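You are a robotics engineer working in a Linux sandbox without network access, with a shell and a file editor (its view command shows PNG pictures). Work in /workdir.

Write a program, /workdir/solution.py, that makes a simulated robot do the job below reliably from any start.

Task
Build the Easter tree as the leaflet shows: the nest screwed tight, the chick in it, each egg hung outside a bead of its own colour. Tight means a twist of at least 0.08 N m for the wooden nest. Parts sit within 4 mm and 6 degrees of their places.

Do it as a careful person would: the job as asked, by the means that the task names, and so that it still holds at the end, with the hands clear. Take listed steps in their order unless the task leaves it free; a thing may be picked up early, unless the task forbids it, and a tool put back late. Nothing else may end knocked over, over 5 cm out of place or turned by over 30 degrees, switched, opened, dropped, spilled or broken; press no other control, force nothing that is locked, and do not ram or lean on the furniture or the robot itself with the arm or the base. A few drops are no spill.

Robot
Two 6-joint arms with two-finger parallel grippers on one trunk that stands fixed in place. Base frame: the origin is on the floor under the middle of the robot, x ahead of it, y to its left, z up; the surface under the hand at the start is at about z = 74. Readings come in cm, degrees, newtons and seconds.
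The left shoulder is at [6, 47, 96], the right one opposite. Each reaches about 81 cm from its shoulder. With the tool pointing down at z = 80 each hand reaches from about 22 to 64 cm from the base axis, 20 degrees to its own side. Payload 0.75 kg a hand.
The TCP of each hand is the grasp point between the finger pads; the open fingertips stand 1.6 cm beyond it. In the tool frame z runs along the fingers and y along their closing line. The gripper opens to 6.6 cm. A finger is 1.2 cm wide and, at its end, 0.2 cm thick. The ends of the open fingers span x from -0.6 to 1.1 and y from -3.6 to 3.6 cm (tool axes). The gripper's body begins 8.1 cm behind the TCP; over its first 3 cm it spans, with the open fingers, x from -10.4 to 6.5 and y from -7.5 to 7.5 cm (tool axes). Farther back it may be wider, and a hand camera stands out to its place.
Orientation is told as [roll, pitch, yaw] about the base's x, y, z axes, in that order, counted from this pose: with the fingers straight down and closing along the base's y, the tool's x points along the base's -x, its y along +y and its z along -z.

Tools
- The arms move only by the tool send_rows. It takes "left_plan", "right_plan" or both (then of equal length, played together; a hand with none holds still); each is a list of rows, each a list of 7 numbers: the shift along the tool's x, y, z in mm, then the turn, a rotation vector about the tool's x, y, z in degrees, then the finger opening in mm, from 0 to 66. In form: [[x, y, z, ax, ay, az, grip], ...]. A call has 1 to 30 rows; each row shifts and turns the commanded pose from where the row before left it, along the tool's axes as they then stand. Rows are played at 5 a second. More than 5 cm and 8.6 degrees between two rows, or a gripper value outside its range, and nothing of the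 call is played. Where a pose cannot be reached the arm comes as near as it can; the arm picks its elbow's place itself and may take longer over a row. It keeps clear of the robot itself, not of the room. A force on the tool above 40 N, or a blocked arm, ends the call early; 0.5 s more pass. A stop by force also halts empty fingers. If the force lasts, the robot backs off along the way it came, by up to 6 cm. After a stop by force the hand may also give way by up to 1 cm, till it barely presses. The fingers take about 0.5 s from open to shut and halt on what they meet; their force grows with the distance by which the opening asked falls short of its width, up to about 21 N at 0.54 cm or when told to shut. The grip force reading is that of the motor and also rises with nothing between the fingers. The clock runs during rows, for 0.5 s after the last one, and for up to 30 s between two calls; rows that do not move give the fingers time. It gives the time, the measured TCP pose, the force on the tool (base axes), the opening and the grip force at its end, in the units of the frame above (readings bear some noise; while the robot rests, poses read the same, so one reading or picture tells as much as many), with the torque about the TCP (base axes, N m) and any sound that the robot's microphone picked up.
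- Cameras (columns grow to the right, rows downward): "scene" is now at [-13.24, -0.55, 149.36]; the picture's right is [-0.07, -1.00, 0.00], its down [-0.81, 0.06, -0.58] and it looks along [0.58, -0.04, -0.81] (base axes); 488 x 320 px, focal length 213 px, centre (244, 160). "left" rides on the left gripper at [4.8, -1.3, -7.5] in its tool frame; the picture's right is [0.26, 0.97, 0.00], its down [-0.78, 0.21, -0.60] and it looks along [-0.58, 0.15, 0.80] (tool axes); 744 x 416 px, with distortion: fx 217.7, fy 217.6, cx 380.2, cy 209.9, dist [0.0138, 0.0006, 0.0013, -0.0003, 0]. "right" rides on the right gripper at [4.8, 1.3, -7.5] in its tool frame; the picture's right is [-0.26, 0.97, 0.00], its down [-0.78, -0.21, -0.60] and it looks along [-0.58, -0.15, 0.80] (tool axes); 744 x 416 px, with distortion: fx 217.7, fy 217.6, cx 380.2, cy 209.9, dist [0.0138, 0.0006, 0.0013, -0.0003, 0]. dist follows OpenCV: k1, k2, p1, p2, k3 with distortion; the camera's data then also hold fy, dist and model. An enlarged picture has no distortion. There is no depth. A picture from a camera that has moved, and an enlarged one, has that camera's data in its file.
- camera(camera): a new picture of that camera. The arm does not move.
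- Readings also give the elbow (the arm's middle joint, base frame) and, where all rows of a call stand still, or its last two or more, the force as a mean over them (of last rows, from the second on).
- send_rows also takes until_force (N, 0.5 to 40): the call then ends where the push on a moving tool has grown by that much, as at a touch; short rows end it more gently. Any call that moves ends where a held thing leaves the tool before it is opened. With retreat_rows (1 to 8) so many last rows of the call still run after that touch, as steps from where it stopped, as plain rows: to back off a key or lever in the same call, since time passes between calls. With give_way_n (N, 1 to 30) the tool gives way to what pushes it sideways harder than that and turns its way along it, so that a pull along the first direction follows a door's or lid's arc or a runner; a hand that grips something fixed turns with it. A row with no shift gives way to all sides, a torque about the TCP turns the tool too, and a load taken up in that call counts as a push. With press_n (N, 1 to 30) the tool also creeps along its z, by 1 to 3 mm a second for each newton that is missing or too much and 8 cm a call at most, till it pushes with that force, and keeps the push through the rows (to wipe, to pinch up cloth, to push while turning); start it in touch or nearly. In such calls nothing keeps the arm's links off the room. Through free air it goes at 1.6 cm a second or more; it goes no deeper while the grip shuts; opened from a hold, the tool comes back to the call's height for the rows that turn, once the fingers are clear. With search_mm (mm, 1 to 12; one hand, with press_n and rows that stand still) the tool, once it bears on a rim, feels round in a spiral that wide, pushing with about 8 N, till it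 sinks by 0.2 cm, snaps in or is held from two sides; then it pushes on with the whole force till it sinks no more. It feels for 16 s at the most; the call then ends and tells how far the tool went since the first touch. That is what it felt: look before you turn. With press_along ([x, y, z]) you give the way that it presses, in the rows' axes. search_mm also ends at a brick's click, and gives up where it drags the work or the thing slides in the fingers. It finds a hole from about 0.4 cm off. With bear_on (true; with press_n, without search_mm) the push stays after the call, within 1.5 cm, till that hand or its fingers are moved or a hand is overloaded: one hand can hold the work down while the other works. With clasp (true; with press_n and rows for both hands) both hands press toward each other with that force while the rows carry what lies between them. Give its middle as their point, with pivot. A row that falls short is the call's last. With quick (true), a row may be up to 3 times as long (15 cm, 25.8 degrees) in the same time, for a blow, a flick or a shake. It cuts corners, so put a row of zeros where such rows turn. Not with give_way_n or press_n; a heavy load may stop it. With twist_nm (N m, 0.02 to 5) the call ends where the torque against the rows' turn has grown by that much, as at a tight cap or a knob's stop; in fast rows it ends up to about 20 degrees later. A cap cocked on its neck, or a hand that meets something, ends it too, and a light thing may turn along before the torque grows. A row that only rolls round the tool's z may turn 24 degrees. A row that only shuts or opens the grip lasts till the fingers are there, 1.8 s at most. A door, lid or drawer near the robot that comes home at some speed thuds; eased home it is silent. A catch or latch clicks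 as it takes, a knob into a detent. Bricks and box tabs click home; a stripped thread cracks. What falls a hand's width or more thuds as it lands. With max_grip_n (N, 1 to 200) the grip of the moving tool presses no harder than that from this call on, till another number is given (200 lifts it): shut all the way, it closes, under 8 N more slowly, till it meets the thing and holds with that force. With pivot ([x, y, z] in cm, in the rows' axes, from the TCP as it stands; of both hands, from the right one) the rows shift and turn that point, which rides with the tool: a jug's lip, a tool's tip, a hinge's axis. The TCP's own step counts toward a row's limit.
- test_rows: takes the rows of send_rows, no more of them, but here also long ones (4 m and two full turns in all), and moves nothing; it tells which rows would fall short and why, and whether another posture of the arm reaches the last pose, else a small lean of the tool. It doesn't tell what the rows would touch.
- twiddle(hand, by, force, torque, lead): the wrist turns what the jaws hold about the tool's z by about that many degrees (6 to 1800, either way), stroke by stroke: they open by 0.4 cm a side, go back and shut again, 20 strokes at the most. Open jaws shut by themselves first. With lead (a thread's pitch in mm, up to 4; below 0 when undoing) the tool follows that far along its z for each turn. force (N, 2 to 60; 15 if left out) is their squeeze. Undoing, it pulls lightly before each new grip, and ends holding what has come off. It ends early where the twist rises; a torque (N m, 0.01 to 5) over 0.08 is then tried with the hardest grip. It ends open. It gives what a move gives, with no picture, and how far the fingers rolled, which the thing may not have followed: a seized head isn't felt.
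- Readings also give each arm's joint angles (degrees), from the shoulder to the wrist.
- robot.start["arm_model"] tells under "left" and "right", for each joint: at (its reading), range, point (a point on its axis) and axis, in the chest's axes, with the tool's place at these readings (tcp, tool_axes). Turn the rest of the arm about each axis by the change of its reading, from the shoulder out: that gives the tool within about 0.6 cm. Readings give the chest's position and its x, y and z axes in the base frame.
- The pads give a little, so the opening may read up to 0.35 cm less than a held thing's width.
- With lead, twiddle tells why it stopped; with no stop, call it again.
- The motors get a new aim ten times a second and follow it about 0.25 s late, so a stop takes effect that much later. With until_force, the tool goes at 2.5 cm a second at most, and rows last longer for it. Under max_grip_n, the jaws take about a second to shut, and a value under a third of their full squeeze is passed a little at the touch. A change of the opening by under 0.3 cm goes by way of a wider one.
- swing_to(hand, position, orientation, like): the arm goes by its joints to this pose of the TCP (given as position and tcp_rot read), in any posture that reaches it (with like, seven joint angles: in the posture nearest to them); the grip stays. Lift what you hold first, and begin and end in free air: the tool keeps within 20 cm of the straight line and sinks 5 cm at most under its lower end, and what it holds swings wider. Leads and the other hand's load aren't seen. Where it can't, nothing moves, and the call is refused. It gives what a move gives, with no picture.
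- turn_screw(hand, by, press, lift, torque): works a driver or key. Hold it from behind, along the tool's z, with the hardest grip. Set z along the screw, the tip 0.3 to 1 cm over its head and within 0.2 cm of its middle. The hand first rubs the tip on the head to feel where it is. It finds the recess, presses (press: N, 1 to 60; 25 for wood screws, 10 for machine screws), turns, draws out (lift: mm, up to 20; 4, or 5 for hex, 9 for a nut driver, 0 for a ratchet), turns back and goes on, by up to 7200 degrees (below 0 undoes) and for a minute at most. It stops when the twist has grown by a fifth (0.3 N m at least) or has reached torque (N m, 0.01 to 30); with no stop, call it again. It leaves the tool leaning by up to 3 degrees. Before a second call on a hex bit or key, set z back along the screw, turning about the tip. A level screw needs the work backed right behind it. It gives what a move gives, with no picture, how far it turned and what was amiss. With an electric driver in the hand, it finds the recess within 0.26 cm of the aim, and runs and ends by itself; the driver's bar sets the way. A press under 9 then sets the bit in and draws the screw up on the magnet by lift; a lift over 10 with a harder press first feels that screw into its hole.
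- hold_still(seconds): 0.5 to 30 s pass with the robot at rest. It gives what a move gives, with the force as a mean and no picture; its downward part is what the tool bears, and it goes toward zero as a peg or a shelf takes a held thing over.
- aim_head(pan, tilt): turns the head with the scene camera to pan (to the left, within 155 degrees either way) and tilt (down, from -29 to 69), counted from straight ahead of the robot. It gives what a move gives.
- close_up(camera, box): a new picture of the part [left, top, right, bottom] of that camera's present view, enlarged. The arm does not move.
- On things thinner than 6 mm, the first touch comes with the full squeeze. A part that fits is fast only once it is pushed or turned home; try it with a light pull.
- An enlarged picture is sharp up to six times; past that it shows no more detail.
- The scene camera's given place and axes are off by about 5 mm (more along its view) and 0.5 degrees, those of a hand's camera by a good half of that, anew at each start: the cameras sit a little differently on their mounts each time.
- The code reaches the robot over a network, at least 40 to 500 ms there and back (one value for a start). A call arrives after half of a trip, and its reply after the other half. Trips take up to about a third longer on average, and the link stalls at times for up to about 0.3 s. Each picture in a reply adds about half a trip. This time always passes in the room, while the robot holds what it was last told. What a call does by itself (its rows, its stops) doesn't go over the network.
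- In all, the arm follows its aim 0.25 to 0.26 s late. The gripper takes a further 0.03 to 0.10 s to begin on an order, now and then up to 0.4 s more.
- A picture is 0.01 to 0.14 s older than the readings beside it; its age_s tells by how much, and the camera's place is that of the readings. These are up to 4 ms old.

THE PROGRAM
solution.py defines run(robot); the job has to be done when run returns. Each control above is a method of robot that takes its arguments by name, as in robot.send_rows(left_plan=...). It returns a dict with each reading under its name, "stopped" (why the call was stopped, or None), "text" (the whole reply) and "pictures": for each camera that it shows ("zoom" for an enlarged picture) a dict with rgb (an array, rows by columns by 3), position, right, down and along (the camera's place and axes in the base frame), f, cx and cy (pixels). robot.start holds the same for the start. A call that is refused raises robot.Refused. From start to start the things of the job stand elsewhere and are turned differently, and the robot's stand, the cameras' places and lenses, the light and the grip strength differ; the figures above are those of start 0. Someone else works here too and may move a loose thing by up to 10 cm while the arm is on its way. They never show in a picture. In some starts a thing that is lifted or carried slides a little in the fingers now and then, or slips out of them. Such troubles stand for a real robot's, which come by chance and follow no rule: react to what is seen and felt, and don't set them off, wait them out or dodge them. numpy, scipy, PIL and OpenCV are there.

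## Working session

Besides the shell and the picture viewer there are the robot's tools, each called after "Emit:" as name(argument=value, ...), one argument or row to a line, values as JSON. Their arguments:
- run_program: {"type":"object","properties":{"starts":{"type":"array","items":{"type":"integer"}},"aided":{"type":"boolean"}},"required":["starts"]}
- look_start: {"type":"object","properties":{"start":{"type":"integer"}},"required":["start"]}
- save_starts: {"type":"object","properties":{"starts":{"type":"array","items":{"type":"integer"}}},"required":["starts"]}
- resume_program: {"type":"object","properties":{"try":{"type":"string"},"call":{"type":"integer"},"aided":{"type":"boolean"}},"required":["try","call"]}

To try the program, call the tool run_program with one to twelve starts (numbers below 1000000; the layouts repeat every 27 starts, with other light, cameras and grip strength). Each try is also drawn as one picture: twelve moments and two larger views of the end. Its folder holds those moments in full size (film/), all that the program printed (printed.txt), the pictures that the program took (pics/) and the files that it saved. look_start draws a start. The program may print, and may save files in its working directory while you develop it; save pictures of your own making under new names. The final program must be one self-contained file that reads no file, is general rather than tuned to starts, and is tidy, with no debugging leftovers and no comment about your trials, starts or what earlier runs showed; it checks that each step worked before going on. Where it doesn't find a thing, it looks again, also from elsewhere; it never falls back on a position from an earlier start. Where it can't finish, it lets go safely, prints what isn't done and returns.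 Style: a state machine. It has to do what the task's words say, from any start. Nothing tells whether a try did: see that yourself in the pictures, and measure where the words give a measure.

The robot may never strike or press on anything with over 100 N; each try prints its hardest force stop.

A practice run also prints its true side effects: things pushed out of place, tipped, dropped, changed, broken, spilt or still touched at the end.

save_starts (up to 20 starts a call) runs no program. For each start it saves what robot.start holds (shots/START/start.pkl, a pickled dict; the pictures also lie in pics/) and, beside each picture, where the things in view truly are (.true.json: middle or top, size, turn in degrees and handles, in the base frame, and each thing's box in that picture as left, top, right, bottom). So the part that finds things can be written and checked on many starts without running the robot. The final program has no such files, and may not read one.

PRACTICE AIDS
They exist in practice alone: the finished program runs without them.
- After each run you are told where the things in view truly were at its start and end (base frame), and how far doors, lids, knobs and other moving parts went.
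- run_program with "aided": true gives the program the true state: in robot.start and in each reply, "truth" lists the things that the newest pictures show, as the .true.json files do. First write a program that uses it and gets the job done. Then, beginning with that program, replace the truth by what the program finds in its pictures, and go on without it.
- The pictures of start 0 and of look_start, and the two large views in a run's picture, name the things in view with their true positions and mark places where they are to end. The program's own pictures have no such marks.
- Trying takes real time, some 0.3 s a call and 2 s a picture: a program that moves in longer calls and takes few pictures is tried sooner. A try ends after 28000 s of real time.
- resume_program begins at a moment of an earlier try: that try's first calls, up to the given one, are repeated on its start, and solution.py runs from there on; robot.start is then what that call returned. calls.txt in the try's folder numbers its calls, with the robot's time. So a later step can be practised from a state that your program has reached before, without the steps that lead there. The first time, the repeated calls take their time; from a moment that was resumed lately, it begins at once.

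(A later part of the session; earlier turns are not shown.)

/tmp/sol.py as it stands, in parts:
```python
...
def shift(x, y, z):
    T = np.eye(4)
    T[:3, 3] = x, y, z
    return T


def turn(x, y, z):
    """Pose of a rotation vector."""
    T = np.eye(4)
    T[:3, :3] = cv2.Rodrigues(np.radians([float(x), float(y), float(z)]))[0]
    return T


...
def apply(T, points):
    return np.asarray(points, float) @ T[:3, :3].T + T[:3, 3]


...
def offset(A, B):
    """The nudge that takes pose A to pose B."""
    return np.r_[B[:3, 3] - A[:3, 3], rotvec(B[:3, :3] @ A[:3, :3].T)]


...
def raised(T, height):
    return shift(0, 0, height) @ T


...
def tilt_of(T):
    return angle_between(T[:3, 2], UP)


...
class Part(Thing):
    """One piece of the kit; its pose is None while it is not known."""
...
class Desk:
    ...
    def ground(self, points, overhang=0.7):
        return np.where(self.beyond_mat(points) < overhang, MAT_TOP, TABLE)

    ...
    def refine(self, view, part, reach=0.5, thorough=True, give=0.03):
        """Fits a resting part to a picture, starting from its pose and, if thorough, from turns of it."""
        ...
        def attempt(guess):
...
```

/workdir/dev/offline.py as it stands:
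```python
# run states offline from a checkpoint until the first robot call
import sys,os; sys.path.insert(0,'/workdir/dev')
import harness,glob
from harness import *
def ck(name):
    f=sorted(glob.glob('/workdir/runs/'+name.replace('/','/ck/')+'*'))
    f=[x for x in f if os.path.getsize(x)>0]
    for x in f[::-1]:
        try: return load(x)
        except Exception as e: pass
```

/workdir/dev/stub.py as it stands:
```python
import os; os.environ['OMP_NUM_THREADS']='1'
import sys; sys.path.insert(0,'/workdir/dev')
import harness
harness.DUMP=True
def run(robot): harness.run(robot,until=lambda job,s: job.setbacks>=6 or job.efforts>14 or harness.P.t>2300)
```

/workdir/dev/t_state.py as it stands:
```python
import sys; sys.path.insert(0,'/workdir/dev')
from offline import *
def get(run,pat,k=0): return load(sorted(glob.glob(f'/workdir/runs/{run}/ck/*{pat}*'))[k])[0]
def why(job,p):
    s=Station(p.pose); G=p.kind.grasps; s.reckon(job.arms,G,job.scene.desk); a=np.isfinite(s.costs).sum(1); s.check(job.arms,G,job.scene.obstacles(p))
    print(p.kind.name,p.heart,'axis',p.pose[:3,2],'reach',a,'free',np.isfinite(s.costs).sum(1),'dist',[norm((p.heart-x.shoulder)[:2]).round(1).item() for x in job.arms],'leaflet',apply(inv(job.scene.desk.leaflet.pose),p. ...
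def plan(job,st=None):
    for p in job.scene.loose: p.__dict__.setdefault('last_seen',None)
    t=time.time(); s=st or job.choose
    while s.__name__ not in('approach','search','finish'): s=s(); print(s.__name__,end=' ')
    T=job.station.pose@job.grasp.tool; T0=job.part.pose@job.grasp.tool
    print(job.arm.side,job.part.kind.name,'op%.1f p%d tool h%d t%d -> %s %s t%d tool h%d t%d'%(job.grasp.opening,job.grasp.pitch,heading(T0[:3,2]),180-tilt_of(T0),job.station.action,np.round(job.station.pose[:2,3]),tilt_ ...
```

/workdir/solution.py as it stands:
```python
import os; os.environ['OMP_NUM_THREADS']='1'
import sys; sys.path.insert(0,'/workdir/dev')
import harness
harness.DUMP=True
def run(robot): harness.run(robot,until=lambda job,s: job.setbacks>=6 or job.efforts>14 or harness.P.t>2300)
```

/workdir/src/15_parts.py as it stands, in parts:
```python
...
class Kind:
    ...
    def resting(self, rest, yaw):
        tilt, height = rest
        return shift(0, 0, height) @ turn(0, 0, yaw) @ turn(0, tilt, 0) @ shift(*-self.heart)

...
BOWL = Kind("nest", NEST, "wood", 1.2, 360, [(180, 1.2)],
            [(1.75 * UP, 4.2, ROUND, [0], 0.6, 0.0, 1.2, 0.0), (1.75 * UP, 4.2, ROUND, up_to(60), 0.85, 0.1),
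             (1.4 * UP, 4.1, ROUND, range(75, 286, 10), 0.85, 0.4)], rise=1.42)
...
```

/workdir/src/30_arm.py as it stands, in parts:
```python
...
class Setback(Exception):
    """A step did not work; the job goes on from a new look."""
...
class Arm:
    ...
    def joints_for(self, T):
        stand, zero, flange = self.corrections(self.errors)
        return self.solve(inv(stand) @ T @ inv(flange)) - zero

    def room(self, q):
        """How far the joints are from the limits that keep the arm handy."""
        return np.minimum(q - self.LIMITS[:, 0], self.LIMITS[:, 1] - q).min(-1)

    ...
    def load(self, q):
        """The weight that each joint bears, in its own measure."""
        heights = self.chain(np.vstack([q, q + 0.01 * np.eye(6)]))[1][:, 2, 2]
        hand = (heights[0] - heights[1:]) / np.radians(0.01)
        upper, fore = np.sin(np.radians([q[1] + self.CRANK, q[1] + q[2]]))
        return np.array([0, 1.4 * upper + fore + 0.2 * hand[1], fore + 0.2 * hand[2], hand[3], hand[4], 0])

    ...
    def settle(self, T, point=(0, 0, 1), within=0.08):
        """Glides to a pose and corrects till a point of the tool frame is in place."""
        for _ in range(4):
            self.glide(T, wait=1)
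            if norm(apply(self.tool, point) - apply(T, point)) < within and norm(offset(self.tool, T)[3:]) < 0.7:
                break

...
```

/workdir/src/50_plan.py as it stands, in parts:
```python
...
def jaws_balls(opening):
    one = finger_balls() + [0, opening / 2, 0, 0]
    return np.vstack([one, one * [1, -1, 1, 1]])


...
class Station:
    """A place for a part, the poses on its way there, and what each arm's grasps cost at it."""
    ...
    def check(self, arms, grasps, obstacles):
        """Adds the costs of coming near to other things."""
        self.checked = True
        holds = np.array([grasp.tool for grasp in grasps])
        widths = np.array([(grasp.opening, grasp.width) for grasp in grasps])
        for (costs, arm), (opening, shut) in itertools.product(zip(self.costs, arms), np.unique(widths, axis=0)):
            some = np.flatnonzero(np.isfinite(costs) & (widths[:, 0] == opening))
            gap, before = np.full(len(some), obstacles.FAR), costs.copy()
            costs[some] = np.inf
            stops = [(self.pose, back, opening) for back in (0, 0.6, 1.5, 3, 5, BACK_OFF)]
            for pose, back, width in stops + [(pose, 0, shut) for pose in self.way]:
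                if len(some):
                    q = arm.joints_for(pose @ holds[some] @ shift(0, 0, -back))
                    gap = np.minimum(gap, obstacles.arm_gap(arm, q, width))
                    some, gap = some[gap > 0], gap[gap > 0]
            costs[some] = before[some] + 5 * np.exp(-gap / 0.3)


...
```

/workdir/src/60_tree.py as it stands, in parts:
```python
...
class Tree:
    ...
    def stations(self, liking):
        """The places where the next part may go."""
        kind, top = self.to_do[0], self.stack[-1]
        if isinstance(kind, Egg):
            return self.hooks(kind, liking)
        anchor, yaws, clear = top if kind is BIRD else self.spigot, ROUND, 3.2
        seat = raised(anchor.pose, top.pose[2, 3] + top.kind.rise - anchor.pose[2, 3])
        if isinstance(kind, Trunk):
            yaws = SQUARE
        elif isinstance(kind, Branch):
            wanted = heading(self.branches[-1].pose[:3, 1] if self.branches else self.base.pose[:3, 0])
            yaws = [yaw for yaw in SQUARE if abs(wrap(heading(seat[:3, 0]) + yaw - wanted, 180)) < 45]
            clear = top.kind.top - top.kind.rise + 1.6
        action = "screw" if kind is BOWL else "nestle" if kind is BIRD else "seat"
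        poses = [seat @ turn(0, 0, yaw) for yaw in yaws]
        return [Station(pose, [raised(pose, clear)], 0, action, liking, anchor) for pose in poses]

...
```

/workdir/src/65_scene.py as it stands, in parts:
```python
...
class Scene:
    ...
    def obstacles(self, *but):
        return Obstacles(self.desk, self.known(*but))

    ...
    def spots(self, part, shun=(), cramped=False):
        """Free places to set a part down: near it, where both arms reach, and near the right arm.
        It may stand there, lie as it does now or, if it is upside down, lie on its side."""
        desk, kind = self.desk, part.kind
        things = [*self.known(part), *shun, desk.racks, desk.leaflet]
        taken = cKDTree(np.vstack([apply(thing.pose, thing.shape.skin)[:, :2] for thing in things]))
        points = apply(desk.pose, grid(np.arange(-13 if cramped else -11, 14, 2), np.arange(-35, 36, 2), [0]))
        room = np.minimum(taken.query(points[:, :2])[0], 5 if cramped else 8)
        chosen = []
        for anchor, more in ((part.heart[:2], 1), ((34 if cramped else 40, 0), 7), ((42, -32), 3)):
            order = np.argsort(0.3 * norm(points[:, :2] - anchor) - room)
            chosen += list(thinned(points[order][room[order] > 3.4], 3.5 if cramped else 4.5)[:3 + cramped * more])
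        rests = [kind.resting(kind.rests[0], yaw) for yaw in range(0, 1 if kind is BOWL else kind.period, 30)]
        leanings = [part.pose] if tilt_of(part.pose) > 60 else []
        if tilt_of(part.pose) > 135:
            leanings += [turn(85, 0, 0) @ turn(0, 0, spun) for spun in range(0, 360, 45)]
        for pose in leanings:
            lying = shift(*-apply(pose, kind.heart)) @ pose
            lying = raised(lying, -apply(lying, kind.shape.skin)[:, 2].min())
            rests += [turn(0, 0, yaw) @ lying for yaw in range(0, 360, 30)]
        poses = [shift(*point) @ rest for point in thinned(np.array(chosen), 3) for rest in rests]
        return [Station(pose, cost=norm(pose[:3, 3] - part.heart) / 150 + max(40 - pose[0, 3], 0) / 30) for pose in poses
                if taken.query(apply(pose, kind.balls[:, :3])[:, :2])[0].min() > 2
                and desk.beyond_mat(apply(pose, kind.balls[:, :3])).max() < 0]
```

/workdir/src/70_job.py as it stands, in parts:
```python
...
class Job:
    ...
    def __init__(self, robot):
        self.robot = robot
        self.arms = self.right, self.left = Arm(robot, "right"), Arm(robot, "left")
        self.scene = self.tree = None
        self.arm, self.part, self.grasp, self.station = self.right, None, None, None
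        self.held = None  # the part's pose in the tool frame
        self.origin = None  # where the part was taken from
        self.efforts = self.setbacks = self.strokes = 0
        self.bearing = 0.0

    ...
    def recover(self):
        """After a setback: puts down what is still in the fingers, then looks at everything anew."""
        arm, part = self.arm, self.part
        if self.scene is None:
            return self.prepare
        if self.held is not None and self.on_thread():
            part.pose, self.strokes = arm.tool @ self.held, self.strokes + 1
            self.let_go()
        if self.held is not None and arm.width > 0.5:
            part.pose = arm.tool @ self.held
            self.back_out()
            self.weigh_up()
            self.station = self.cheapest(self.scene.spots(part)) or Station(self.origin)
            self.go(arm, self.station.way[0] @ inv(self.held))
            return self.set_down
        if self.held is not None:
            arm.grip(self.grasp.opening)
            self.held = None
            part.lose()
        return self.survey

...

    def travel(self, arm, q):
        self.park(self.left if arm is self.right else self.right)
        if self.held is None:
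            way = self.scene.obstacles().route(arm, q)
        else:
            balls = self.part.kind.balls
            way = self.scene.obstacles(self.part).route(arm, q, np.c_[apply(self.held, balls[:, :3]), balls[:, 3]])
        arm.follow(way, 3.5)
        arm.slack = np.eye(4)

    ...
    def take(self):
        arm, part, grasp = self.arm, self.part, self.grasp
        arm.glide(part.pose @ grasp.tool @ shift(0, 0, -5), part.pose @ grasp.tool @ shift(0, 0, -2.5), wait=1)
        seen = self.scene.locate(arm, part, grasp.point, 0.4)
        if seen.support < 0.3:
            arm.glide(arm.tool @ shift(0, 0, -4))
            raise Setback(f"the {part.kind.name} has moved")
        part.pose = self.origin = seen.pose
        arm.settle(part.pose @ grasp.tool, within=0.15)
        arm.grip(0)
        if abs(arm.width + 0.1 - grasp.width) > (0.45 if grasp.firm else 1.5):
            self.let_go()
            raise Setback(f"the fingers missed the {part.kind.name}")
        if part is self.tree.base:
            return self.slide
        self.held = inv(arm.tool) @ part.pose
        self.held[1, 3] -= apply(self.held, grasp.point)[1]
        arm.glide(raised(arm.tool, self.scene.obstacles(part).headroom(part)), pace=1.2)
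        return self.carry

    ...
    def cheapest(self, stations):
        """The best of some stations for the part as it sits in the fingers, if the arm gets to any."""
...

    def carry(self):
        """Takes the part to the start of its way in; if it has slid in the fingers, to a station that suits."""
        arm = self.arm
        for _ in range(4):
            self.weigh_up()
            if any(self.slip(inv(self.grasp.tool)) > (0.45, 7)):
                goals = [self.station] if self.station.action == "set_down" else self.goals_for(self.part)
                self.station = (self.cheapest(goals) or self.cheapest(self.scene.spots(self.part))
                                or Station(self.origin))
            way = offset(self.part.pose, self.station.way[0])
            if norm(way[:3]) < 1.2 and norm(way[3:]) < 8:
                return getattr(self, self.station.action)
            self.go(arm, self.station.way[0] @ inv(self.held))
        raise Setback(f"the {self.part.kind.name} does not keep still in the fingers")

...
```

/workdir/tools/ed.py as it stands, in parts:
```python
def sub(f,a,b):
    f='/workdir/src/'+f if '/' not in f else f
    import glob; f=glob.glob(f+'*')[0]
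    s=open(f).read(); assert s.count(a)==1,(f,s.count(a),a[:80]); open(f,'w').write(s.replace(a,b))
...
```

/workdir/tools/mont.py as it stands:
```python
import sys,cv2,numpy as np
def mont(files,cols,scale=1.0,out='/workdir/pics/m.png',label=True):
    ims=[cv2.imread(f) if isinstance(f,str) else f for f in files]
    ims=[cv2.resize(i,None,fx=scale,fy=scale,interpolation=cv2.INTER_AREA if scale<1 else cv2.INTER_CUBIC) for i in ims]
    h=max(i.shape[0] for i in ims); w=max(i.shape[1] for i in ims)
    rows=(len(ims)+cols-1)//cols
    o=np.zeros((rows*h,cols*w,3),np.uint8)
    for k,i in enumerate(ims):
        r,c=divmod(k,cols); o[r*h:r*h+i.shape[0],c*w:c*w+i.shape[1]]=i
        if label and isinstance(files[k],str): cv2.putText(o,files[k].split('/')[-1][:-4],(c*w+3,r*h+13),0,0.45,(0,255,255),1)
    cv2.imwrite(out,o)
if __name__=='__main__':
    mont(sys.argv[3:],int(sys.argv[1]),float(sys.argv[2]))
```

```bash
cd /workdir && cat src/40_desk.py; cat tools/ed.py
```

```text
# ---------------------------------------------------------------- the desk and what lies on it


class Part(Thing):
    """One piece of the kit; its pose is None while it is not known."""

    def __init__(self, kind, pose=None):
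        super().__init__(kind.shape, pose)
        self.kind, self.support, self.merit = kind, 0.0, 0.0
        self.last_seen = None

    @property
    def heart(self):
        return apply(self.pose, self.kind.heart)

    def lose(self):
        self.last_seen, self.pose = self.last_seen if self.pose is None else self.heart, None

    def pinches(self):
        """Makeshift grasps across the part as it lies, from any side."""
        skin, middle = apply(self.pose, self.shape.skin), apply(self.pose, self.shape.core.mean(0))
        grasps = []
        for azimuth, pitch in itertools.product(range(0, 360, 10), (-52, -45, -25, 0, 25, 45, 52)):
            points = apply(inv(Grasp(middle, 0, azimuth, pitch, 0.85).tool), skin)
            across = points[(np.abs(points[:, 0] - 0.3) < 0.85 - points[:, 2] / 4) & (points[:, 2] < 1.6), 1]
            if len(across) and np.ptp(across) < 5:
                point = middle + (across.min() + across.max()) / 2 * level(azimuth)
                grasp = Grasp(point, np.ceil(2 * np.ptp(across)) / 2, azimuth, pitch, 0.85, np.ptp(across))
                grasp.tool, grasp.point, grasp.firm = inv(self.pose) @ grasp.tool, apply(inv(self.pose), point), False
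                grasps.append(grasp)
        return grasps


class Desk:
    """The mat, the racks and the leaflet, as found in a picture of the scene camera."""

    def __init__(self, view, base):
        self.base = base
        self.mirages = []  # sightings that a closer look did not bear out
        mask = cv2.morphologyEx(view.coloured("mat").astype(np.uint8), cv2.MORPH_OPEN, np.ones((7, 7)))
        outlines = [view.on_plane(outline[:, 0], MAT_TOP)[:, :2].astype(np.float32)
                    for outline in cv2.findContours(mask, cv2.RETR_EXTERNAL, cv2.CHAIN_APPROX_SIMPLE)[0]]
        boxes = [cv2.minAreaRect(outline) for outline in outlines if cv2.contourArea(outline) > 1000]
        if not boxes:
            raise Setback("the mat is not in view")
        middle, _, yaw = min(boxes, key=lambda box: norm(np.sort(box[1]) - 2 * MAT_HALF))
        guess = shift(*middle, MAT_TOP) @ turn(0, 0, wrap(yaw, 90))

        def poses(x):
            return view.pose @ motion(x[:6]), slid(guess, x[6:])

        def scene(x):
            camera, mat = poses(x)
            return [(view, shape, inv(camera) @ mat) for shape in (MAT, RACKS)]

        fit = Fit(scene, [0.4, 0.4, 0.7, 0.4, 0.4, 0.4, 5, 5, 5], 1.4)
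        if fit.support < 0.45:
            raise Setback("the mat does not show clearly")
        view.pose, self.pose = poses(fit.x)
        self.mat, self.racks = Thing(MAT, self.pose), Thing(RACKS, self.pose)
        self.leaflet = Thing(LEAFLET, self.find_leaflet(view))

    def find_leaflet(self, view):
        shifts = grid(np.arange(-3, 4, 0.3), np.arange(-8, 8, 0.3), [0])
        poses = [self.pose @ shift(21.5, 0, TABLE - MAT_TOP) @ turn(0, 0, yaw) @ turn(0, 26, 0)
                 for yaw in np.arange(-15, 15, 0.7)]
        scores = np.array([view.slide(LEAFLET, T, shifts, 3) for T in poses])
        which, where = np.unravel_index(scores.argmax(), scores.shape)
        return shift(*shifts[where]) @ poses[which]

    def beyond_mat(self, points):
        """How far points lie outside the mat's edge (below zero: inside)."""
        return (np.abs(apply(inv(self.pose), points)[..., :2]) - MAT_HALF).max(-1)

    def beside_racks(self, points):
        flat = apply(inv(self.pose), points) * [1, 1, 0] + 0.65 * UP
        return np.min([rack.distance(flat) for rack in RACKS.solids], 0)

    def ground(self, points, overhang=0.7):
        return np.where(self.beyond_mat(points) < overhang, MAT_TOP, TABLE)

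    def beside_base(self, points):
        return norm(points[..., :2] - self.base.pose[:2, 3]) - 7

    def in_work_area(self, points, eye):
        """Which points lie round the mat and are not hidden from the eye by the leaflet."""
        x, y, _ = apply(inv(self.pose), points).T
        far, near = apply(inv(self.leaflet.pose), points), apply(inv(self.leaflet.pose), eye)
        crossing = near + (far - near) * near[0] / (near[0] - far[:, :1] + 1e-9)
        screened = (far[:, 0] > 0) & (np.abs(crossing[:, 1]) < 22)
        return (points[:, 0] > PLATFORM.high[0] + 3) & (x < 36) & (np.abs(y) < 59) & ~screened

    def refine(self, view, part, reach=0.5, thorough=True, give=0.03):
        """Fits a resting part to a picture, starting from its pose and, if thorough, from turns of it."""
        kind = part.kind
        skin = apply(part.pose, kind.shape.skin)
        beyond = self.beyond_mat(skin)
        uneven = beyond.min() < 1.3 and beyond.max() > -0.5 or self.beside_racks(skin).min() < 0.2
        uneven = kind is not FOOT and (uneven or self.beside_base(skin).min() < 0.2)
        lying = 30 < tilt_of(part.pose) < 150
        lean = 10 if uneven else 6 if lying else 0.5
        spread = [1, 1, 0.3 if uneven else give, lean, lean, 15 if lying else 0.01, 25]

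        def attempt(guess):
            def pose(x):
                return nudged(guess, x[:6]) @ turn(0, 0, x[6]) @ shift(*-kind.heart)

            fit = Fit(lambda x: [(view, kind.shape, inv(view.pose) @ pose(x))], spread, reach)
            spots = view.project(apply(pose(fit.x), fit.points)) / view.scale(guess[:3, 3]) / kind.shape.step
            crowding = np.maximum(np.sum(norm(spots[:, None] - spots) < 1.5, 1) / 3, 1)
            merit = 1.4 * kind.shape.step * np.sum((fit.hits - 0.3) / crowding)
            if merit >= part.merit:
                part.pose, part.support, part.merit = pose(fit.x), fit.support, merit

        part.merit = -np.inf
        attempt(part.pose @ shift(*kind.heart))
        if thorough and not isinstance(kind, Branch) and part.support > 0.2:
            first = part.pose @ shift(*kind.heart)
            for way in level(np.arange(0, 360 if uneven and not lying else 0, 90)):
                attempt(nudged(first, np.r_[0, 0, 0, 18 * way]))
            for roll in range(0, 180 if lying and isinstance(kind, Egg) else 0, 30):
                attempt(first @ turn(180, 0, 0) @ turn(0, 0, roll))
            first = part.pose @ shift(*kind.heart)
            for roll in range(30, 0 if kind is BOWL else kind.period, 30):
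                attempt(first @ turn(0, 0, roll))
            attempt(part.pose @ shift(*kind.heart))
        return part

    def guesses(self, view, kind, count, where):
        """The likeliest resting poses of a kind of part in the free pixels of a picture."""
        mask = view.coloured(kind.colour) & ~view.hidden
        eye = view.pose[:3, 3]
        spots = apply(self.pose, grid(np.arange(-30, 36, 0.35), np.arange(-59, 59, 0.35), [0]))
        spots = spots[where(spots)]
        spots[:, 2] = self.ground(spots) + (0 if kind is FOOT else FOOT.rise * (self.beside_base(spots) < -0.4))
        scale = view.f / norm(view.on_plane(view.size / 2, MAT_TOP) - eye)
        cell = max(2, int(round(0.28 * scale)))
        likely = cv2.blur(mask.astype(np.float32), (int(2.4 * scale),) * 2) > 0.45
        if kind.colour == "wood":
            busy = [cv2.blur(np.maximum(one, 0), (13, 13)) for one in view.responses(cell)]
            busy = cv2.dilate(np.sort(busy, 0)[:5].sum(0), np.ones((int(5 * kind.heart[2] - 4),) * 2))
            likely &= cv2.resize(busy, tuple(view.size)) > 0.04
        found = []
        for rest in kind.rests:
            hearts = spots + rest[1] * UP
            pixels = view.project(hearts)
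            chosen = spots[view.shows(pixels) & view.lookup(likely, pixels) & self.in_work_area(hearts, eye)]
            if not len(chosen):
                continue
            groups = cKDTree(thinned(chosen[::7], 0.12 * norm(eye - chosen[0]))).query(chosen)[1]
            step = 2.5 if isinstance(kind, Branch) else 360 if kind in (BOWL, FOOT) else 12 if rest[0] else 30
            for near in (chosen[groups == group] for group in np.unique(groups)):
                for yaw in np.arange(0, 360 if rest[0] else kind.period, step):
                    T, middle = kind.resting(rest, yaw), near.mean(0)
                    score = view.slide(kind.shape, shift(*middle) @ T, near - middle, cell)
                    top = np.argsort(-score)[:30]
                    inside = view.project(apply(T, kind.shape.core) + near[top, None])
                    score = (score[top] + (0.1 if rest[0] else 0.14)) * view.lookup(mask, inside).mean(1)
                    found += [(score[k], shift(*near[top[k]]) @ T) for k in np.argsort(-score)[:6]]
        parts = []
        for _, T in sorted(found, key=lambda item: -item[0]):
            part = Part(kind, T)
            near = [other for other in parts
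                    if norm(part.heart - other.heart) < 4 and abs(tilt_of(T) - tilt_of(other.pose)) < 30]
            if len(near) < 3 and all(norm(part.heart - other.heart) > 1.5 or
                                     angle_between(T[:3, 2], other.pose[:3, 2]) > 40 for other in near):
                parts.append(part)
                if len(parts) == count:
                    break
        return parts

    def find(self, view, missing, known, where=lambda spots: spots[:, 0] > 0):
        """Gives poses to as many of the missing parts as a picture shows."""
        for colour in dict.fromkeys(part.kind.colour for part in missing):
            wanted = [part for part in missing if part.kind.colour == colour]
            mask = view.coloured(colour)
            covers = [thing for thing in known if thing is not self.base or colour == "green"]
            free = view.behind(covers)
            blank = free.behind([self.racks] if colour == "wood" else [])
            kinds = dict.fromkeys(part.kind for part in wanted)
            options = [self.refine(free, guess) for kind in kinds
                       for guess in self.guesses(blank, kind, 4 + 4 * len(wanted), where)]
            options += [self.refine(free, Part(kind, option.pose)) for option in options for kind in kinds
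                        if option.merit > 7 and kind.resembles(option.kind)]
            for option in options:
                option.merit += 1.5 * (tilt_of(option.pose) < 30)
                option.merit *= 0.6 ** sum(mirage.kind is option.kind and norm(mirage.heart - option.heart) < 1.5
                                           and angle_between(mirage.pose[:3, 2], option.pose[:3, 2]) < 30
                                           for mirage in self.mirages)
                if isinstance(option.kind, Trunk) and option.merit > 2:
                    option.merit -= 0.5 * blank.clutter(option)
            taken = view.silhouette(covers)
            for option in sorted(options, key=lambda option: -option.merit):
                part = next((part for part in wanted if part.kind is option.kind and part.pose is None), None)
                cover = view.silhouette([option])
                if part and option.merit > 2 and mask[cover].mean() > 0.33 and taken[cover].mean() < 0.5:
                    part.pose, part.support, part.merit = option.pose, option.support, option.merit
                    taken |= cover
                    known = known + [part]


def sub(f,a,b):
    f='/workdir/src/'+f if '/' not in f else f
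    import glob; f=glob.glob(f+'*')[0]
    s=open(f).read(); assert s.count(a)==1,(f,s.count(a),a[:80]); open(f,'w').write(s.replace(a,b))
def between(f,a,b,new):
    f='/workdir/src/'+f if '/' not in f else f
    import glob; f=glob.glob(f+'*')[0]
    s=open(f).read(); assert s.count(a)==1,(f,s.count(a),a[:80]); i=s.index(a); j=s.index(b,i+1) if b else len(s); open(f,'w').write(s[:i]+new+s[j:])
```

```bash
cd /workdir && grep -h "idle" runs/036_*/log.txt | awk '{printf "%s ", $4}'; echo; tools/lr 036_start110 742 760 170; echo; tools/lr 036_start112 125 175 170; echo; tools/lr 036_start119 130 165 170; echo;  tools/lr 036_start120 705 730 170
```

```text
3.89 4.03 4.07 4.07 4.07 4.07 3.92 4.05 4.05 4.03 4.05 4.07 4.05 4.05 3.53 3.8 4.05 4.07 4.05 4.03 3.91 3.99 3.86 3.89 4.05 3.91 4.02 4.07 4.05 3.97 4.05 4.08 4.08 4.08 3.92 3.97 3.7 3.84 4.07 4.09 4.06 4.05 4.08 4.03 4.07 4.03 3.88 4.07 4.07 4.07 4.07 3.82 4.01 4.07 4.08 3.88 3.88 3.86 3.13 3.86 4.06 3.94 4.1 4.06 4.06 3.9 3.85 4.05 3.98 4.06 4.06 4.06 4.05 3.98 4.05 4.08 4.08 4.06 4.06 4.06 
742    inspect 0.58 [ 0.13  0.02  0.04  0.3  -0.67  1.49]
742 TICK_OFF t=993 cpu=122 
742 CLEAR_BELOW t=993 cpu=122 
742 APPROACH t=993 cpu=127 right pink egg at [ 53. -29.] t1 w3.0 p30 tool h89 t29 -> set_down [ 52. -22.] t0 tool h90 t30
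744    fit orient sup 0.84 n 451 [0.9 0.9 0.8] [ 0.05  0.07 -0.   -0.05  0.25 -0.02]
745    fit locate pink egg sup 0.72 [-0.09 -0.02  0.17  0.02  1.55 -1.64]
747    fit locate pink egg sup 0.69 [-0.01  0.03 -0.    0.16  0.08  0.12]
749    grip 0 3.78
750    grip 0 3.78
752    grip 4.2 4.18
753 !! Setback: the fingers missed the pink egg

126    push [ 0.01 -0.01  0.08 -0.22  0.12 -0.41] [-6.1 -1.9  8.4]
128    grip 2.5999999999999996 2.58
129 INSPECT t=178 cpu=52 
131    inspect 0.72 [-0.01  0.01  0.04 -0.24 -0.38 -0.43]
131 TICK_OFF t=178 cpu=52 
131 CLEAR_BELOW t=178 cpu=52 
131 APPROACH t=178 cpu=53 right longest branch at [28. -7.] t0 w3.2 p-15 tool h119 t14 -> seat [ 46. -22.] t0 tool h106 t14
133    fit orient sup 0.95 n 116 [0.9 0.  0. ] [ 0.01 -0.02 -0.01 -0.02 -0.09  0.04]
134    fit locate longest branch sup 0.51 [ 0.02  0.09 -0.04 -0.06  0.01 -1.39]
134    fit locate longest branch sup 0.52 [-0.01  0.02 -0.03 -0.06  0.01  0.02]
134 !! Setback: the longest branch is not where it was seen
144    find longest branch [28. -7.] t0 m25; long branch [ 28. -37.] t0 m40
144 CLEAR_BELOW t=187 cpu=56 
144 APPROACH t=187 cpu=56 right longest branch at [28. -7.] t0 w3.2 p-15 tool h119 t14 -> seat [ 46. -22.] t0 tool h106 t14
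146    fit orient sup 0.95 n 116 [0.9 0.  0. ] [-0.   -0.01  0.    0.   -0.08  0.03]
147    fit locate longest branch sup 0.50 [ 0.01  0.07 -0.07 -0.03  0.03 -1.02]
147    fit locate longest branch sup 0.51 [-0.01  0.03 -0.07 -0.07  0.02 -0.33]
147 !! Setback: the longest branch is not where it was seen
157    find longest branch [28. -7.] t0 m15; long branch [ 28. -37.] t0 m40
157 CLEAR_BELOW t=202 cpu=59 
157 APPROACH t=202 cpu=59 right longest branch at [28. -7.] t0 w3.2 p-15 tool h119 t14 -> seat [ 46. -22.] t0 tool h106 t14
159    fit orient sup 0.95 n 116 [0.9 0.  0. ] [ 0.   -0.02  0.    0.01 -0.08  0.03]
160    fit locate longest branch sup 0.62 [-0.07  0.07 -0.13 -0.12  0.02 -0.19]
160 !! Setback: the longest branch is not where it was seen
170    find longest branch [28. -7.] t0 m9; long branch [ 28. -37.] t0 m41
170 CLEAR_BELOW t=216 cpu=62 
170 APPROACH t=216 cpu=62 right longest branch at [28. -7.] t0 w3.2 p0 tool h-21 t0 -> seat [ 46. -22.] t0 tool h-81 t0
172    fit orient sup 0.84 n 341 [1.  0.  0.8] [-0.07  0.04 -0.03 -0.06 -0.14  0.02]
173    fit locate longest branch sup 0.84 [-0.03  0.01 -0.06  0.03 -0.05  0.07]
175    fit locate longest branch sup 0.81 [ 0.03  0.01  0.01 -0.03 -0.02 -0.12]

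133    grip 0 3.08
134    grip 0 3.08
136    fit weigh_up sup 0.76 n 209  [-0.09 -0.01  0.02 -1.51 -0.16  0.34]
138    fit weigh_up sup 0.77 n 209  [-0.06 -0.03  0.09  0.58 -0.41 -0.12]
138 SEAT t=211 cpu=57 
147    before [ 0.05 -0.03  2.9   0.09 -0.19 -0.01]
151    fit weigh_up sup 0.74 n 190  [  0.01  -0.01  -0.01  -0.58 -12.36  -1.35]
151 !! Setback: the longest branch has slid in the fingers
153    fit weigh_up sup 0.74 n 192  [  0.02  -0.    -0.06   0.72 -11.72  -0.95]
154 SET_DOWN t=229 cpu=57 
155    fit orient sup 0.74 n 221 [0.9 0.  0.7] [-0.06  0.01  0.05 -0.02 -0.07 -0.  ]
157    fit weigh_up sup 0.81 n 204  [ 0.04  0.03 -0.07 -0.92 -1.37 -0.36]
160    grip 4.4 4.37

711    attempt [ 0.08 -0.06  0.01 -0.07 -0.46  0.34]
713    grip 3.26 3.28
714 INSPECT t=1094 cpu=114 
716    inspect 0.67 [ 0.1  -0.02 -0.   -0.17 -0.16  0.91]
716 TICK_OFF t=1094 cpu=114 
716 CLEAR_BELOW t=1094 cpu=114 
716 APPROACH t=1094 cpu=117 right pink egg at [ 32. -15.] t0 w3.0 p-45 tool h78 t45 -> hang [ 30. -12.] t23 tool h2 t32
718    fit orient sup 0.87 n 452 [1.  0.  0.8] [-0.03 -0.09 -0.02  0.    0.1   0.03]
719    fit locate pink egg sup 0.68 [ 0.05 -0.07 -0.06 -0.14  0.13 -6.13]
721    fit locate pink egg sup 0.65 [-0.01 -0.04 -0.01 -0.08  0.1  -0.29]
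721 !! Setback: the right arm does not reach
```

```bash
cd /workdir && python3 tools/mont.py 2 0.9 runs/036_start110/ov/0747_locate.jpg runs/036_start110/ov/0744_orient.jpg runs/036_start112/ov/0134_locate.jpg runs/036_start112/ov/0160_locate.jpg; awk '$1>=133 && $1<=134' runs/036_start112/log.txt | cut -c1-160; tools/lr 036_start110 753 790 170
```

```text
133    fit orient sup 0.95 n 116 [0.9 0.  0. ] [ 0.01 -0.02 -0.01 -0.02 -0.09  0.04]
134    fit locate longest branch sup 0.51 [ 0.02  0.09 -0.04 -0.06  0.01 -1.39]
134    fit locate longest branch sup 0.52 [-0.01  0.02 -0.03 -0.06  0.01  0.02]
134 !! Setback: the longest branch is not where it was seen
134 RECOVER t=182 cpu=53 
134 SURVEY t=182 cpu=53 
753 !! Setback: the fingers missed the pink egg
763 CLEAR_BELOW t=1020 cpu=129 
763 APPROACH t=1020 cpu=132 right pink egg at [ 53. -29.] t0 w3.0 p-45 tool h120 t44 -> hang [ 55. -16.] t23 tool h91 t59
765    fit orient sup 0.78 n 456 [0.9 0.8 0.6] [-0.04 -0.04  0.07 -0.14 -0.06 -0.22]
766    fit locate pink egg sup 0.57 [0.03 0.07 0.06 1.04 0.11 0.18]
766    fit locate pink egg sup 0.59 [   0.01   -0.02   -0.01   -0.66    2.06 -179.95]
768    fit locate pink egg sup 0.53 [-0.07  0.06  0.04  3.49  1.1   1.04]
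771    grip 0 2.81
772    grip 0 2.81
774    fit weigh_up sup 0.70 n 163  [ 0.03  0.02 -0.04  0.12  5.39  1.28]
776    fit weigh_up sup 0.69 n 164  [-0.02 -0.02  0.03 -0.02 -0.27 -0.22]
776 HANG t=1043 cpu=133 
784    way [-0.01  0.06 -0.04] [-0.09 -0.07  0.48]
788    way [-0.07 -0.01 -0.  ] [-0.47 -0.27 -0.12]
```

View /workdir/pics/m.png

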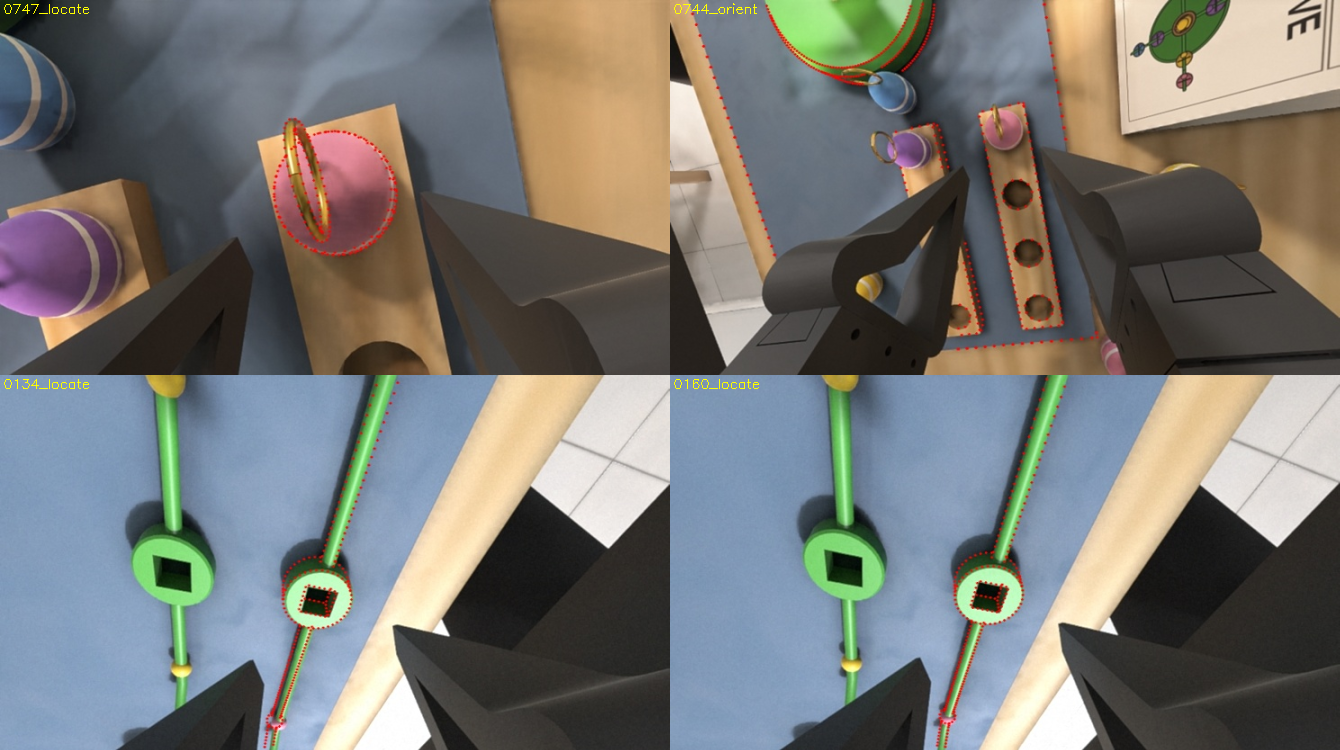

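```bash
cd /workdir
python3 - <<'E'
import sys; sys.path.insert(0,'tools')
from ed import *
sub('15','ROUND, [0], 0.6, 0.0, 1.2, 0.0)','ROUND, [0], 0.9, 0.0, 1.2, 0.0)')
sub('40','''        if thorough and not isinstance(kind, Branch) and part.support > 0.2:
            first = part.pose @ shift(*kind.heart)
''','''        first = part.pose @ shift(*kind.heart)
        if thorough and part.support > 0.2 and isinstance(kind, Branch):
            for yaw in (-4, 4):
                attempt(first @ turn(0, 0, yaw))
        elif thorough and part.support > 0.2:
''')
sub('50','''            gap, before = np.full(len(some), obstacles.FAR), costs.copy()
            costs[some] = np.inf
''','''            before, costs[some] = costs.copy(), np.inf
            some = some[obstacles.gap(self.pose @ holds[some], jaws_balls(shut)) > -0.1]
            gap = np.full(len(some), obstacles.FAR)
''')
sub('65','''        rests = [kind.resting(kind.rests[0], yaw) for yaw in range(0, 1 if kind is BOWL else kind.period, 30)]
        leanings = [part.pose] if tilt_of(part.pose) > 60 else []
''','''        yaws = [0] if kind is BOWL and not cramped else range(0, kind.period, 30)
        rests = [kind.resting(kind.rests[0], yaw) for yaw in yaws]
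        leanings = [part.pose] if tilt_of(part.pose) > 60 else []
''')
sub('70','self.origin = None  # where the part was taken from','self.origin = None  # the tool\'s pose when it took the part')
sub('70','''            self.station = self.cheapest(self.scene.spots(part)) or Station(self.origin)
''','''            self.station = self.refuge()
''')
sub('70','''                self.station = (self.cheapest(goals) or self.cheapest(self.scene.spots(self.part))
                                or Station(self.origin))
''','''                self.station = self.cheapest(goals) or self.refuge()
''')
sub('70','''    def carry(self):
''','''    def refuge(self):
        """Where to put the held part down: on a free spot or, failing that, as it sits where the hand took it."""
        scene, part, pose = self.scene, self.part, self.origin @ self.held
        skin = apply(pose, part.shape.skin)
        return (self.cheapest(scene.spots(part)) or self.cheapest(scene.spots(part, cramped=True))
                or Station(raised(pose, (scene.desk.ground(skin) - skin[:, 2]).max())))

    def carry(self):
''')
sub('70','''        part.pose = self.origin = seen.pose
        arm.settle(part.pose @ grasp.tool, within=0.15)
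''','''        part.pose, self.origin = seen.pose, seen.pose @ grasp.tool
        arm.settle(self.origin, within=0.15)
''')
sub('70','''    def travel(self, arm, q):
''','''    def travel(self, arm, q):
        if arm.room(q) < -6:
            raise Setback(f"the {arm.side} arm does not reach")
''')
E
tools/lint; cat > /tmp/n.py <<'E'
import sys; sys.path.insert(0,'/workdir/dev')
from t_state import *
j=get('036_start134','0601')
j.origin=j.origin@j.grasp.tool
t=time.time(); s=j.refuge(); print(s.pose.round(2), s.costs, time.time()-t, j.arm.joints_for(s.pose@inv(j.held)))
j=get('036_start110','0742*choose_part'); plan(j,j.choose_part)
j=get('036_start134','0586*choose_part'); plan(j,j.choose_part)
for n in ('0134','0160'):
    it=load('/workdir/runs/036_start112/ov/%s_locate.pkl'%n)
    j=get('036_start112','0131*approach')
    v,sh,T=it[0]
    p=j.scene.desk.refine(v,Part(j.part.kind,j.part.pose),0.7,True,0.2); print(p.support,p.merit,offset(j.part.pose,p.pose))
E
python3 /tmp/n.py
```

```text
[[ 0.72 -0.   -0.7  39.01]
 [-0.    1.   -0.01 -0.92]
 [ 0.7   0.01  0.72 75.47]
 [ 0.    0.    0.    1.  ]] None 2.3603553771972656 [  54.62   58.12   53.09   -1.48   71.23 -122.12]
approach right pink egg op3.8 p-45 tool h120 t43 -> hang [ 55. -16.] t23 tool h91 t59 [   5.   58.   62.   40.   87. -130.] 5.2
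approach right nest op5.4 p0 tool h0 t0 -> screw [ 43. -18.] t0 tool h-96 t0 [  55.   58.   51.   -1.   73. -122.] 0.8
0.5053979478938125 13.404369967759134 [ 0.03  0.08 -0.02 -0.05  0.01 -1.35]
0.5038733586154192 13.191089635347014 [ 0.    0.06 -0.07 -0.07  0.02 -1.3 ]
```

```bash
cd /workdir && sed -n '/^class Fit/,$p' src/20_vision.py; cat > /tmp/n.py <<'E'
import sys; sys.path.insert(0,'/workdir/dev')
from t_state import *
it=load('/workdir/runs/036_start112/ov/0134_locate.pkl')
j=get('036_start112','0131*approach')
v,sh,T=it[0]
for yaw in np.arange(-6,6.1,1):
  out=[]
  for reach in (0.2,0.4,0.7):
    p=j.scene.desk.refine(v,Part(j.part.kind,j.part.pose@turn(0,0,yaw)),reach,False,0.2); out+=[round(p.support,2),offset(j.part.pose,p.pose)[5].round(1)]
  print(yaw,*out)
E
python3 /tmp/n.py
```

```text
class Fit:
    """Finds the numbers x that lay shapes onto the edges in pictures.

    scene(x) lists (view, shape, pose of the shape in the camera's frame); spread is how far
    each number is expected to lie from zero; reach is how far off the edges may be at first.
    """

    NOISE = 2.5

    def __init__(self, scene, spread, reach, start=None):
        prior = np.diag(np.asarray(spread, float) ** -2)
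        self.x = np.zeros(len(spread)) if start is None else start
        self.information = 0 * prior
        for narrowing in 0.65 ** np.arange(12):
            matches = [view.match(shape, T, reach, narrowing) for view, shape, T in scene(self.x)]
            clear, widths = (np.concatenate([match[k] for match in matches]) for k in (3, 4))
            self.support, self.shares, self.count = 0.0, [0.0] * len(matches), len(clear)
            self.hits, self.points = 0 * clear, np.vstack([match[0] for match in matches])
            if self.count < 6:
                return

            def misses(x):
                return np.concatenate([np.sum((view.pixels(apply(T, points)) - found) * normals, 1)
                                       for (view, _, T), (points, found, normals, *_) in zip(scene(x), matches)])

            miss, step = misses(self.x), np.zeros(len(spread))
            slopes = np.stack([(misses(self.x + 1e-3 * e) - miss) / 1e-3 for e in np.eye(len(spread))], 1)
            for scale in (0.7, 0.5, 0.35, 0.35):
                weight = clear / (1 + ((miss + slopes @ step) / (scale * widths + 0.4)) ** 2) ** 2
                weighted = slopes.T * weight / np.maximum(self.NOISE, widths) ** 2
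                self.information = weighted @ slopes
                step = -np.linalg.solve(self.information + prior, weighted @ miss + prior @ self.x)
            self.x = self.x + step
            self.hits = clear * np.exp(-0.5 * ((miss + slopes @ step) / 1.2) ** 2)
            ends = np.cumsum([len(match[3]) for match in matches])
            self.shares = [some.sum() / max(len(some), 10) for some in np.split(self.hits, ends[:-1])]
            self.support = self.hits.mean()
            if widths.max() <= 2:
                return

    @classmethod
    def best(cls, scene, spread, reach, enough=0.7):
        """A fit from zero or, where that has not enough support, the best from some likely starts."""
        fits = [cls(scene, spread, reach)]
        for seed in range(3):
            if fits[-1].support < enough and fits[0].count:
                fits.append(cls(scene, spread, reach / 2, cls._likely_start(scene, np.asarray(spread), reach, seed)))
        return max(fits, key=lambda fit: (fit.support - 0.2) * fit.count)

    @staticmethod
    def _likely_start(scene, spread, reach, seed):
        """Of many random x, bred for a few rounds, the one whose edges agree best with the pictures."""
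        scenes = [scene(x) for x in np.vstack([0 * spread, np.diag(0.01 * spread)])]
        traces = []
        for k, (view, shape, T) in enumerate(scenes[0]):
            edges, pixels, normals = (values[::5] for values in view.trace(shape, T))
            if len(edges):
                slopes = [100 * (view.pixels(apply(moved[k][2], edges[:, :3])) - pixels) for moved in scenes[1:]]
                cell = int(np.clip(reach / 2 * view.scale(apply(view.pose @ T, edges[:, :3].mean(0))), 3, 7))
                traces.append((view, pixels, normals, np.array(slopes), cell))
        random = np.random.default_rng(seed)
        trials = np.zeros((1, len(spread)))
        for scatter, kept in ((0.7 + 0.4 * seed, 60), (0.4, 30), (0.2, 10), (0.1, 1)):
            trials = np.repeat(trials, 1200 // len(trials), 0)
            trials += random.normal(0, scatter, trials.shape) * random.random((len(trials), 1)) ** 0.3
            score = sum(len(pixels) * view.agreement(pixels + np.tensordot(trials, slopes, 1), normals, cell)
                        for view, pixels, normals, slopes, cell in traces) - 0.05 * norm(trials) ** 2
            trials = trials[np.argsort(-score)[:kept]]
        return trials[0] * spread


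def close_up(robot, camera, whole, points=None, border=1.0):
    """The part of a camera's whole view that holds some points and a border round them."""
    low, high = np.zeros(2), whole.size
    if points is not None:
        pixels = np.clip(whole.project(points), 0, whole.size)
        scale = whole.f / max(apply(inv(whole.pose), points)[:, 2].mean(), 4)
        margin, sharp = border * scale, scale / 45
        share = np.clip(((np.ptp(pixels, axis=0) + 2 * margin) / whole.size).max(), max(1 / 6, sharp), 1)
        middle = (pixels.min(0) + pixels.max(0)) / 2
        low = np.clip(middle - share * whole.size / 2, 0, (1 - share) * whole.size)
        high = low + share * whole.size
    reply = robot.close_up(camera=camera, box=[int(round(x)) for x in (*low, *high)])
    view = View(reply["pictures"]["zoom"])
    view.pose = whole.pose
    return view


def panorama(robot, whole, points, camera="scene", f=1000.0):
    """The part of a camera's whole view that holds some points, stitched from close-ups.
    Each is exposed for itself, so a picture of the whole evens them out and fills in burnt-out colours."""
    zoom = min(f / whole.f, 6)
    pixels = whole.project(points)
    tile = np.ceil(whole.size / zoom).astype(int)
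    low = np.clip(pixels.min(0), 0, whole.size - tile).astype(int)
    high = np.clip(pixels.max(0), low + tile, whole.size).astype(int)
    size = tuple(int(n) for n in (high - low) * zoom)
    centre = (whole.centre + 0.5 - low) * zoom - 0.5

    def laid(view, image):
        scale = zoom * whole.f / view.f
        return cv2.warpAffine(image.astype(np.float32), np.c_[scale * np.eye(2), centre - scale * view.centre],
                              size, flags=cv2.INTER_CUBIC)

    view = close_up(robot, camera, whole)
    rough = laid(view, view.rgb)
    total, weights = 1e-4 * rough, 1e-4
    counts = np.ceil((high - low - 6) / (tile - 6)).astype(int)
    for corner in itertools.product(*(np.linspace(*span).astype(int) for span in zip(low, high - tile, counts))):
        reply = robot.close_up(camera=camera, box=[int(x) for x in (*corner, *(corner + tile))])
        view = View(reply["pictures"]["zoom"])
        across, down = (np.clip(np.minimum(np.arange(n), np.arange(n)[::-1]) - 2, 0, 20) for n in view.size)
        weight = np.maximum(laid(view, np.outer(down, across)), 0)[..., None]
        image = laid(view, view.rgb)
        burnt, lit = np.clip((image - 240) / 10, 0, 1), weight * (image < 240)
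        image *= (lit * rough).sum((0, 1)) / np.maximum((lit * image).sum((0, 1)), 1)
        total, weights = total + weight * (image + burnt * np.maximum(rough - image, 0)), weights + weight
    return View({"rgb": np.clip(total / weights + 0.5, 0, 255).astype(np.uint8), "f": zoom * whole.f,
                 "cx": centre[0] + 0.5, "cy": centre[1] + 0.5, "position": whole.pose[:3, 3],
                 "along": whole.pose[:3, 2], "down": whole.pose[:3, 1]})


-6.0 0.46 -5.8 0.46 -5.8 0.42 -5.3
-5.0 0.43 -5.2 0.44 -5.4 0.48 -3.0
-4.0 0.45 -3.4 0.48 -2.7 0.47 -2.5
-3.0 0.48 -2.7 0.48 -2.7 0.51 -1.5
-2.0 0.51 -1.5 0.51 -1.4 0.51 -1.4
-1.0 0.67 -0.1 0.67 -0.1 0.5 -1.4
0.0 0.68 -0.0 0.68 -0.0 0.51 -1.4
1.0 0.47 0.8 0.68 -0.0 0.67 -0.0
2.0 0.46 1.9 0.47 1.6 0.46 1.6
3.0 0.46 2.8 0.46 1.9 0.46 1.6
4.0 0.42 4.1 0.46 2.8 0.46 1.6
5.0 0.43 4.3 0.42 4.3 0.46 1.7
6.0 0.38 5.0 0.42 4.3 0.46 2.6
```

```bash
cd /workdir && python3 - <<'E'
import sys; sys.path.insert(0,'tools')
from ed import *
sub('40','''        first = part.pose @ shift(*kind.heart)
        if thorough and part.support > 0.2 and isinstance(kind, Branch):
            for yaw in (-4, 4):
                attempt(first @ turn(0, 0, yaw))
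        elif thorough and part.support > 0.2:
''','''        if isinstance(kind, Branch):
            attempt(start, reach / 3)
        elif thorough and part.support > 0.2:
            first = part.pose @ shift(*kind.heart)
''')
sub('40','''        part.merit = -np.inf
        attempt(part.pose @ shift(*kind.heart))
''','''        part.merit, start = -np.inf, part.pose @ shift(*kind.heart)
        attempt(start)
''')
sub('40','def attempt(guess):','def attempt(guess, reach=reach):')
sub('70','or Station(raised(pose, (scene.desk.ground(skin) - skin[:, 2]).max())))','or Station(raised(pose, (scene.desk.ground(skin) - skin[:, 2]).max(initial=0))))')
E
tools/lint; cat > /tmp/n.py <<'E'
import sys; sys.path.insert(0,'/workdir/dev')
from t_state import *
for n in ('0134','0147','0160'):
    it=load('/workdir/runs/036_start112/ov/%s_locate.pkl'%n)
    j=get('036_start112','0131*approach')
    v,sh,T=it[0]
    for k in BRANCHES.values():
        p=j.scene.desk.refine(v,Part(k,j.part.pose),0.7,False,0.2); print(k.name,round(p.support,2),round(p.merit,1),offset(j.part.pose,p.pose))
E
python3 /tmp/n.py
```

```text
longest branch 0.68 24.2 [-0.04  0.02  0.03  0.14  0.02 -0.04]
long branch 0.64 22.1 [-0.06  0.05 -0.01  0.03 -0.01  0.02]
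short branch 0.6 17.9 [-0.05  0.03  0.01  0.05  0.01  0.02]
shortest branch 0.54 13.0 [-0.04  0.03  0.02  0.05  0.01 -0.02]
longest branch 0.67 23.7 [-0.05 -0.03  0.    0.12  0.01 -0.02]
long branch 0.62 20.9 [-0.06 -0.02 -0.02  0.02 -0.01  0.01]
short branch 0.6 18.0 [-0.05 -0.03  0.    0.01  0.    0.  ]
shortest branch 0.54 12.8 [-0.05 -0.02 -0.01  0.02  0.01  0.02]
longest branch 0.69 24.6 [-0.06 -0.03 -0.01  0.14 -0.   -0.02]
long branch 0.63 21.6 [-0.07 -0.01 -0.04  0.02 -0.03  0.03]
short branch 0.61 18.5 [-0.07 -0.01 -0.03  0.02 -0.01  0.02]
shortest branch 0.55 13.3 [-0.06 -0.03 -0.01  0.04 -0.   -0.02]
```

```bash
cd /workdir && tools/bk r037 && cp dev/stub.py solution.py && df -h /workdir | tail -1
```

```text
/dev/vda        252G   26G   56G  32% /
```

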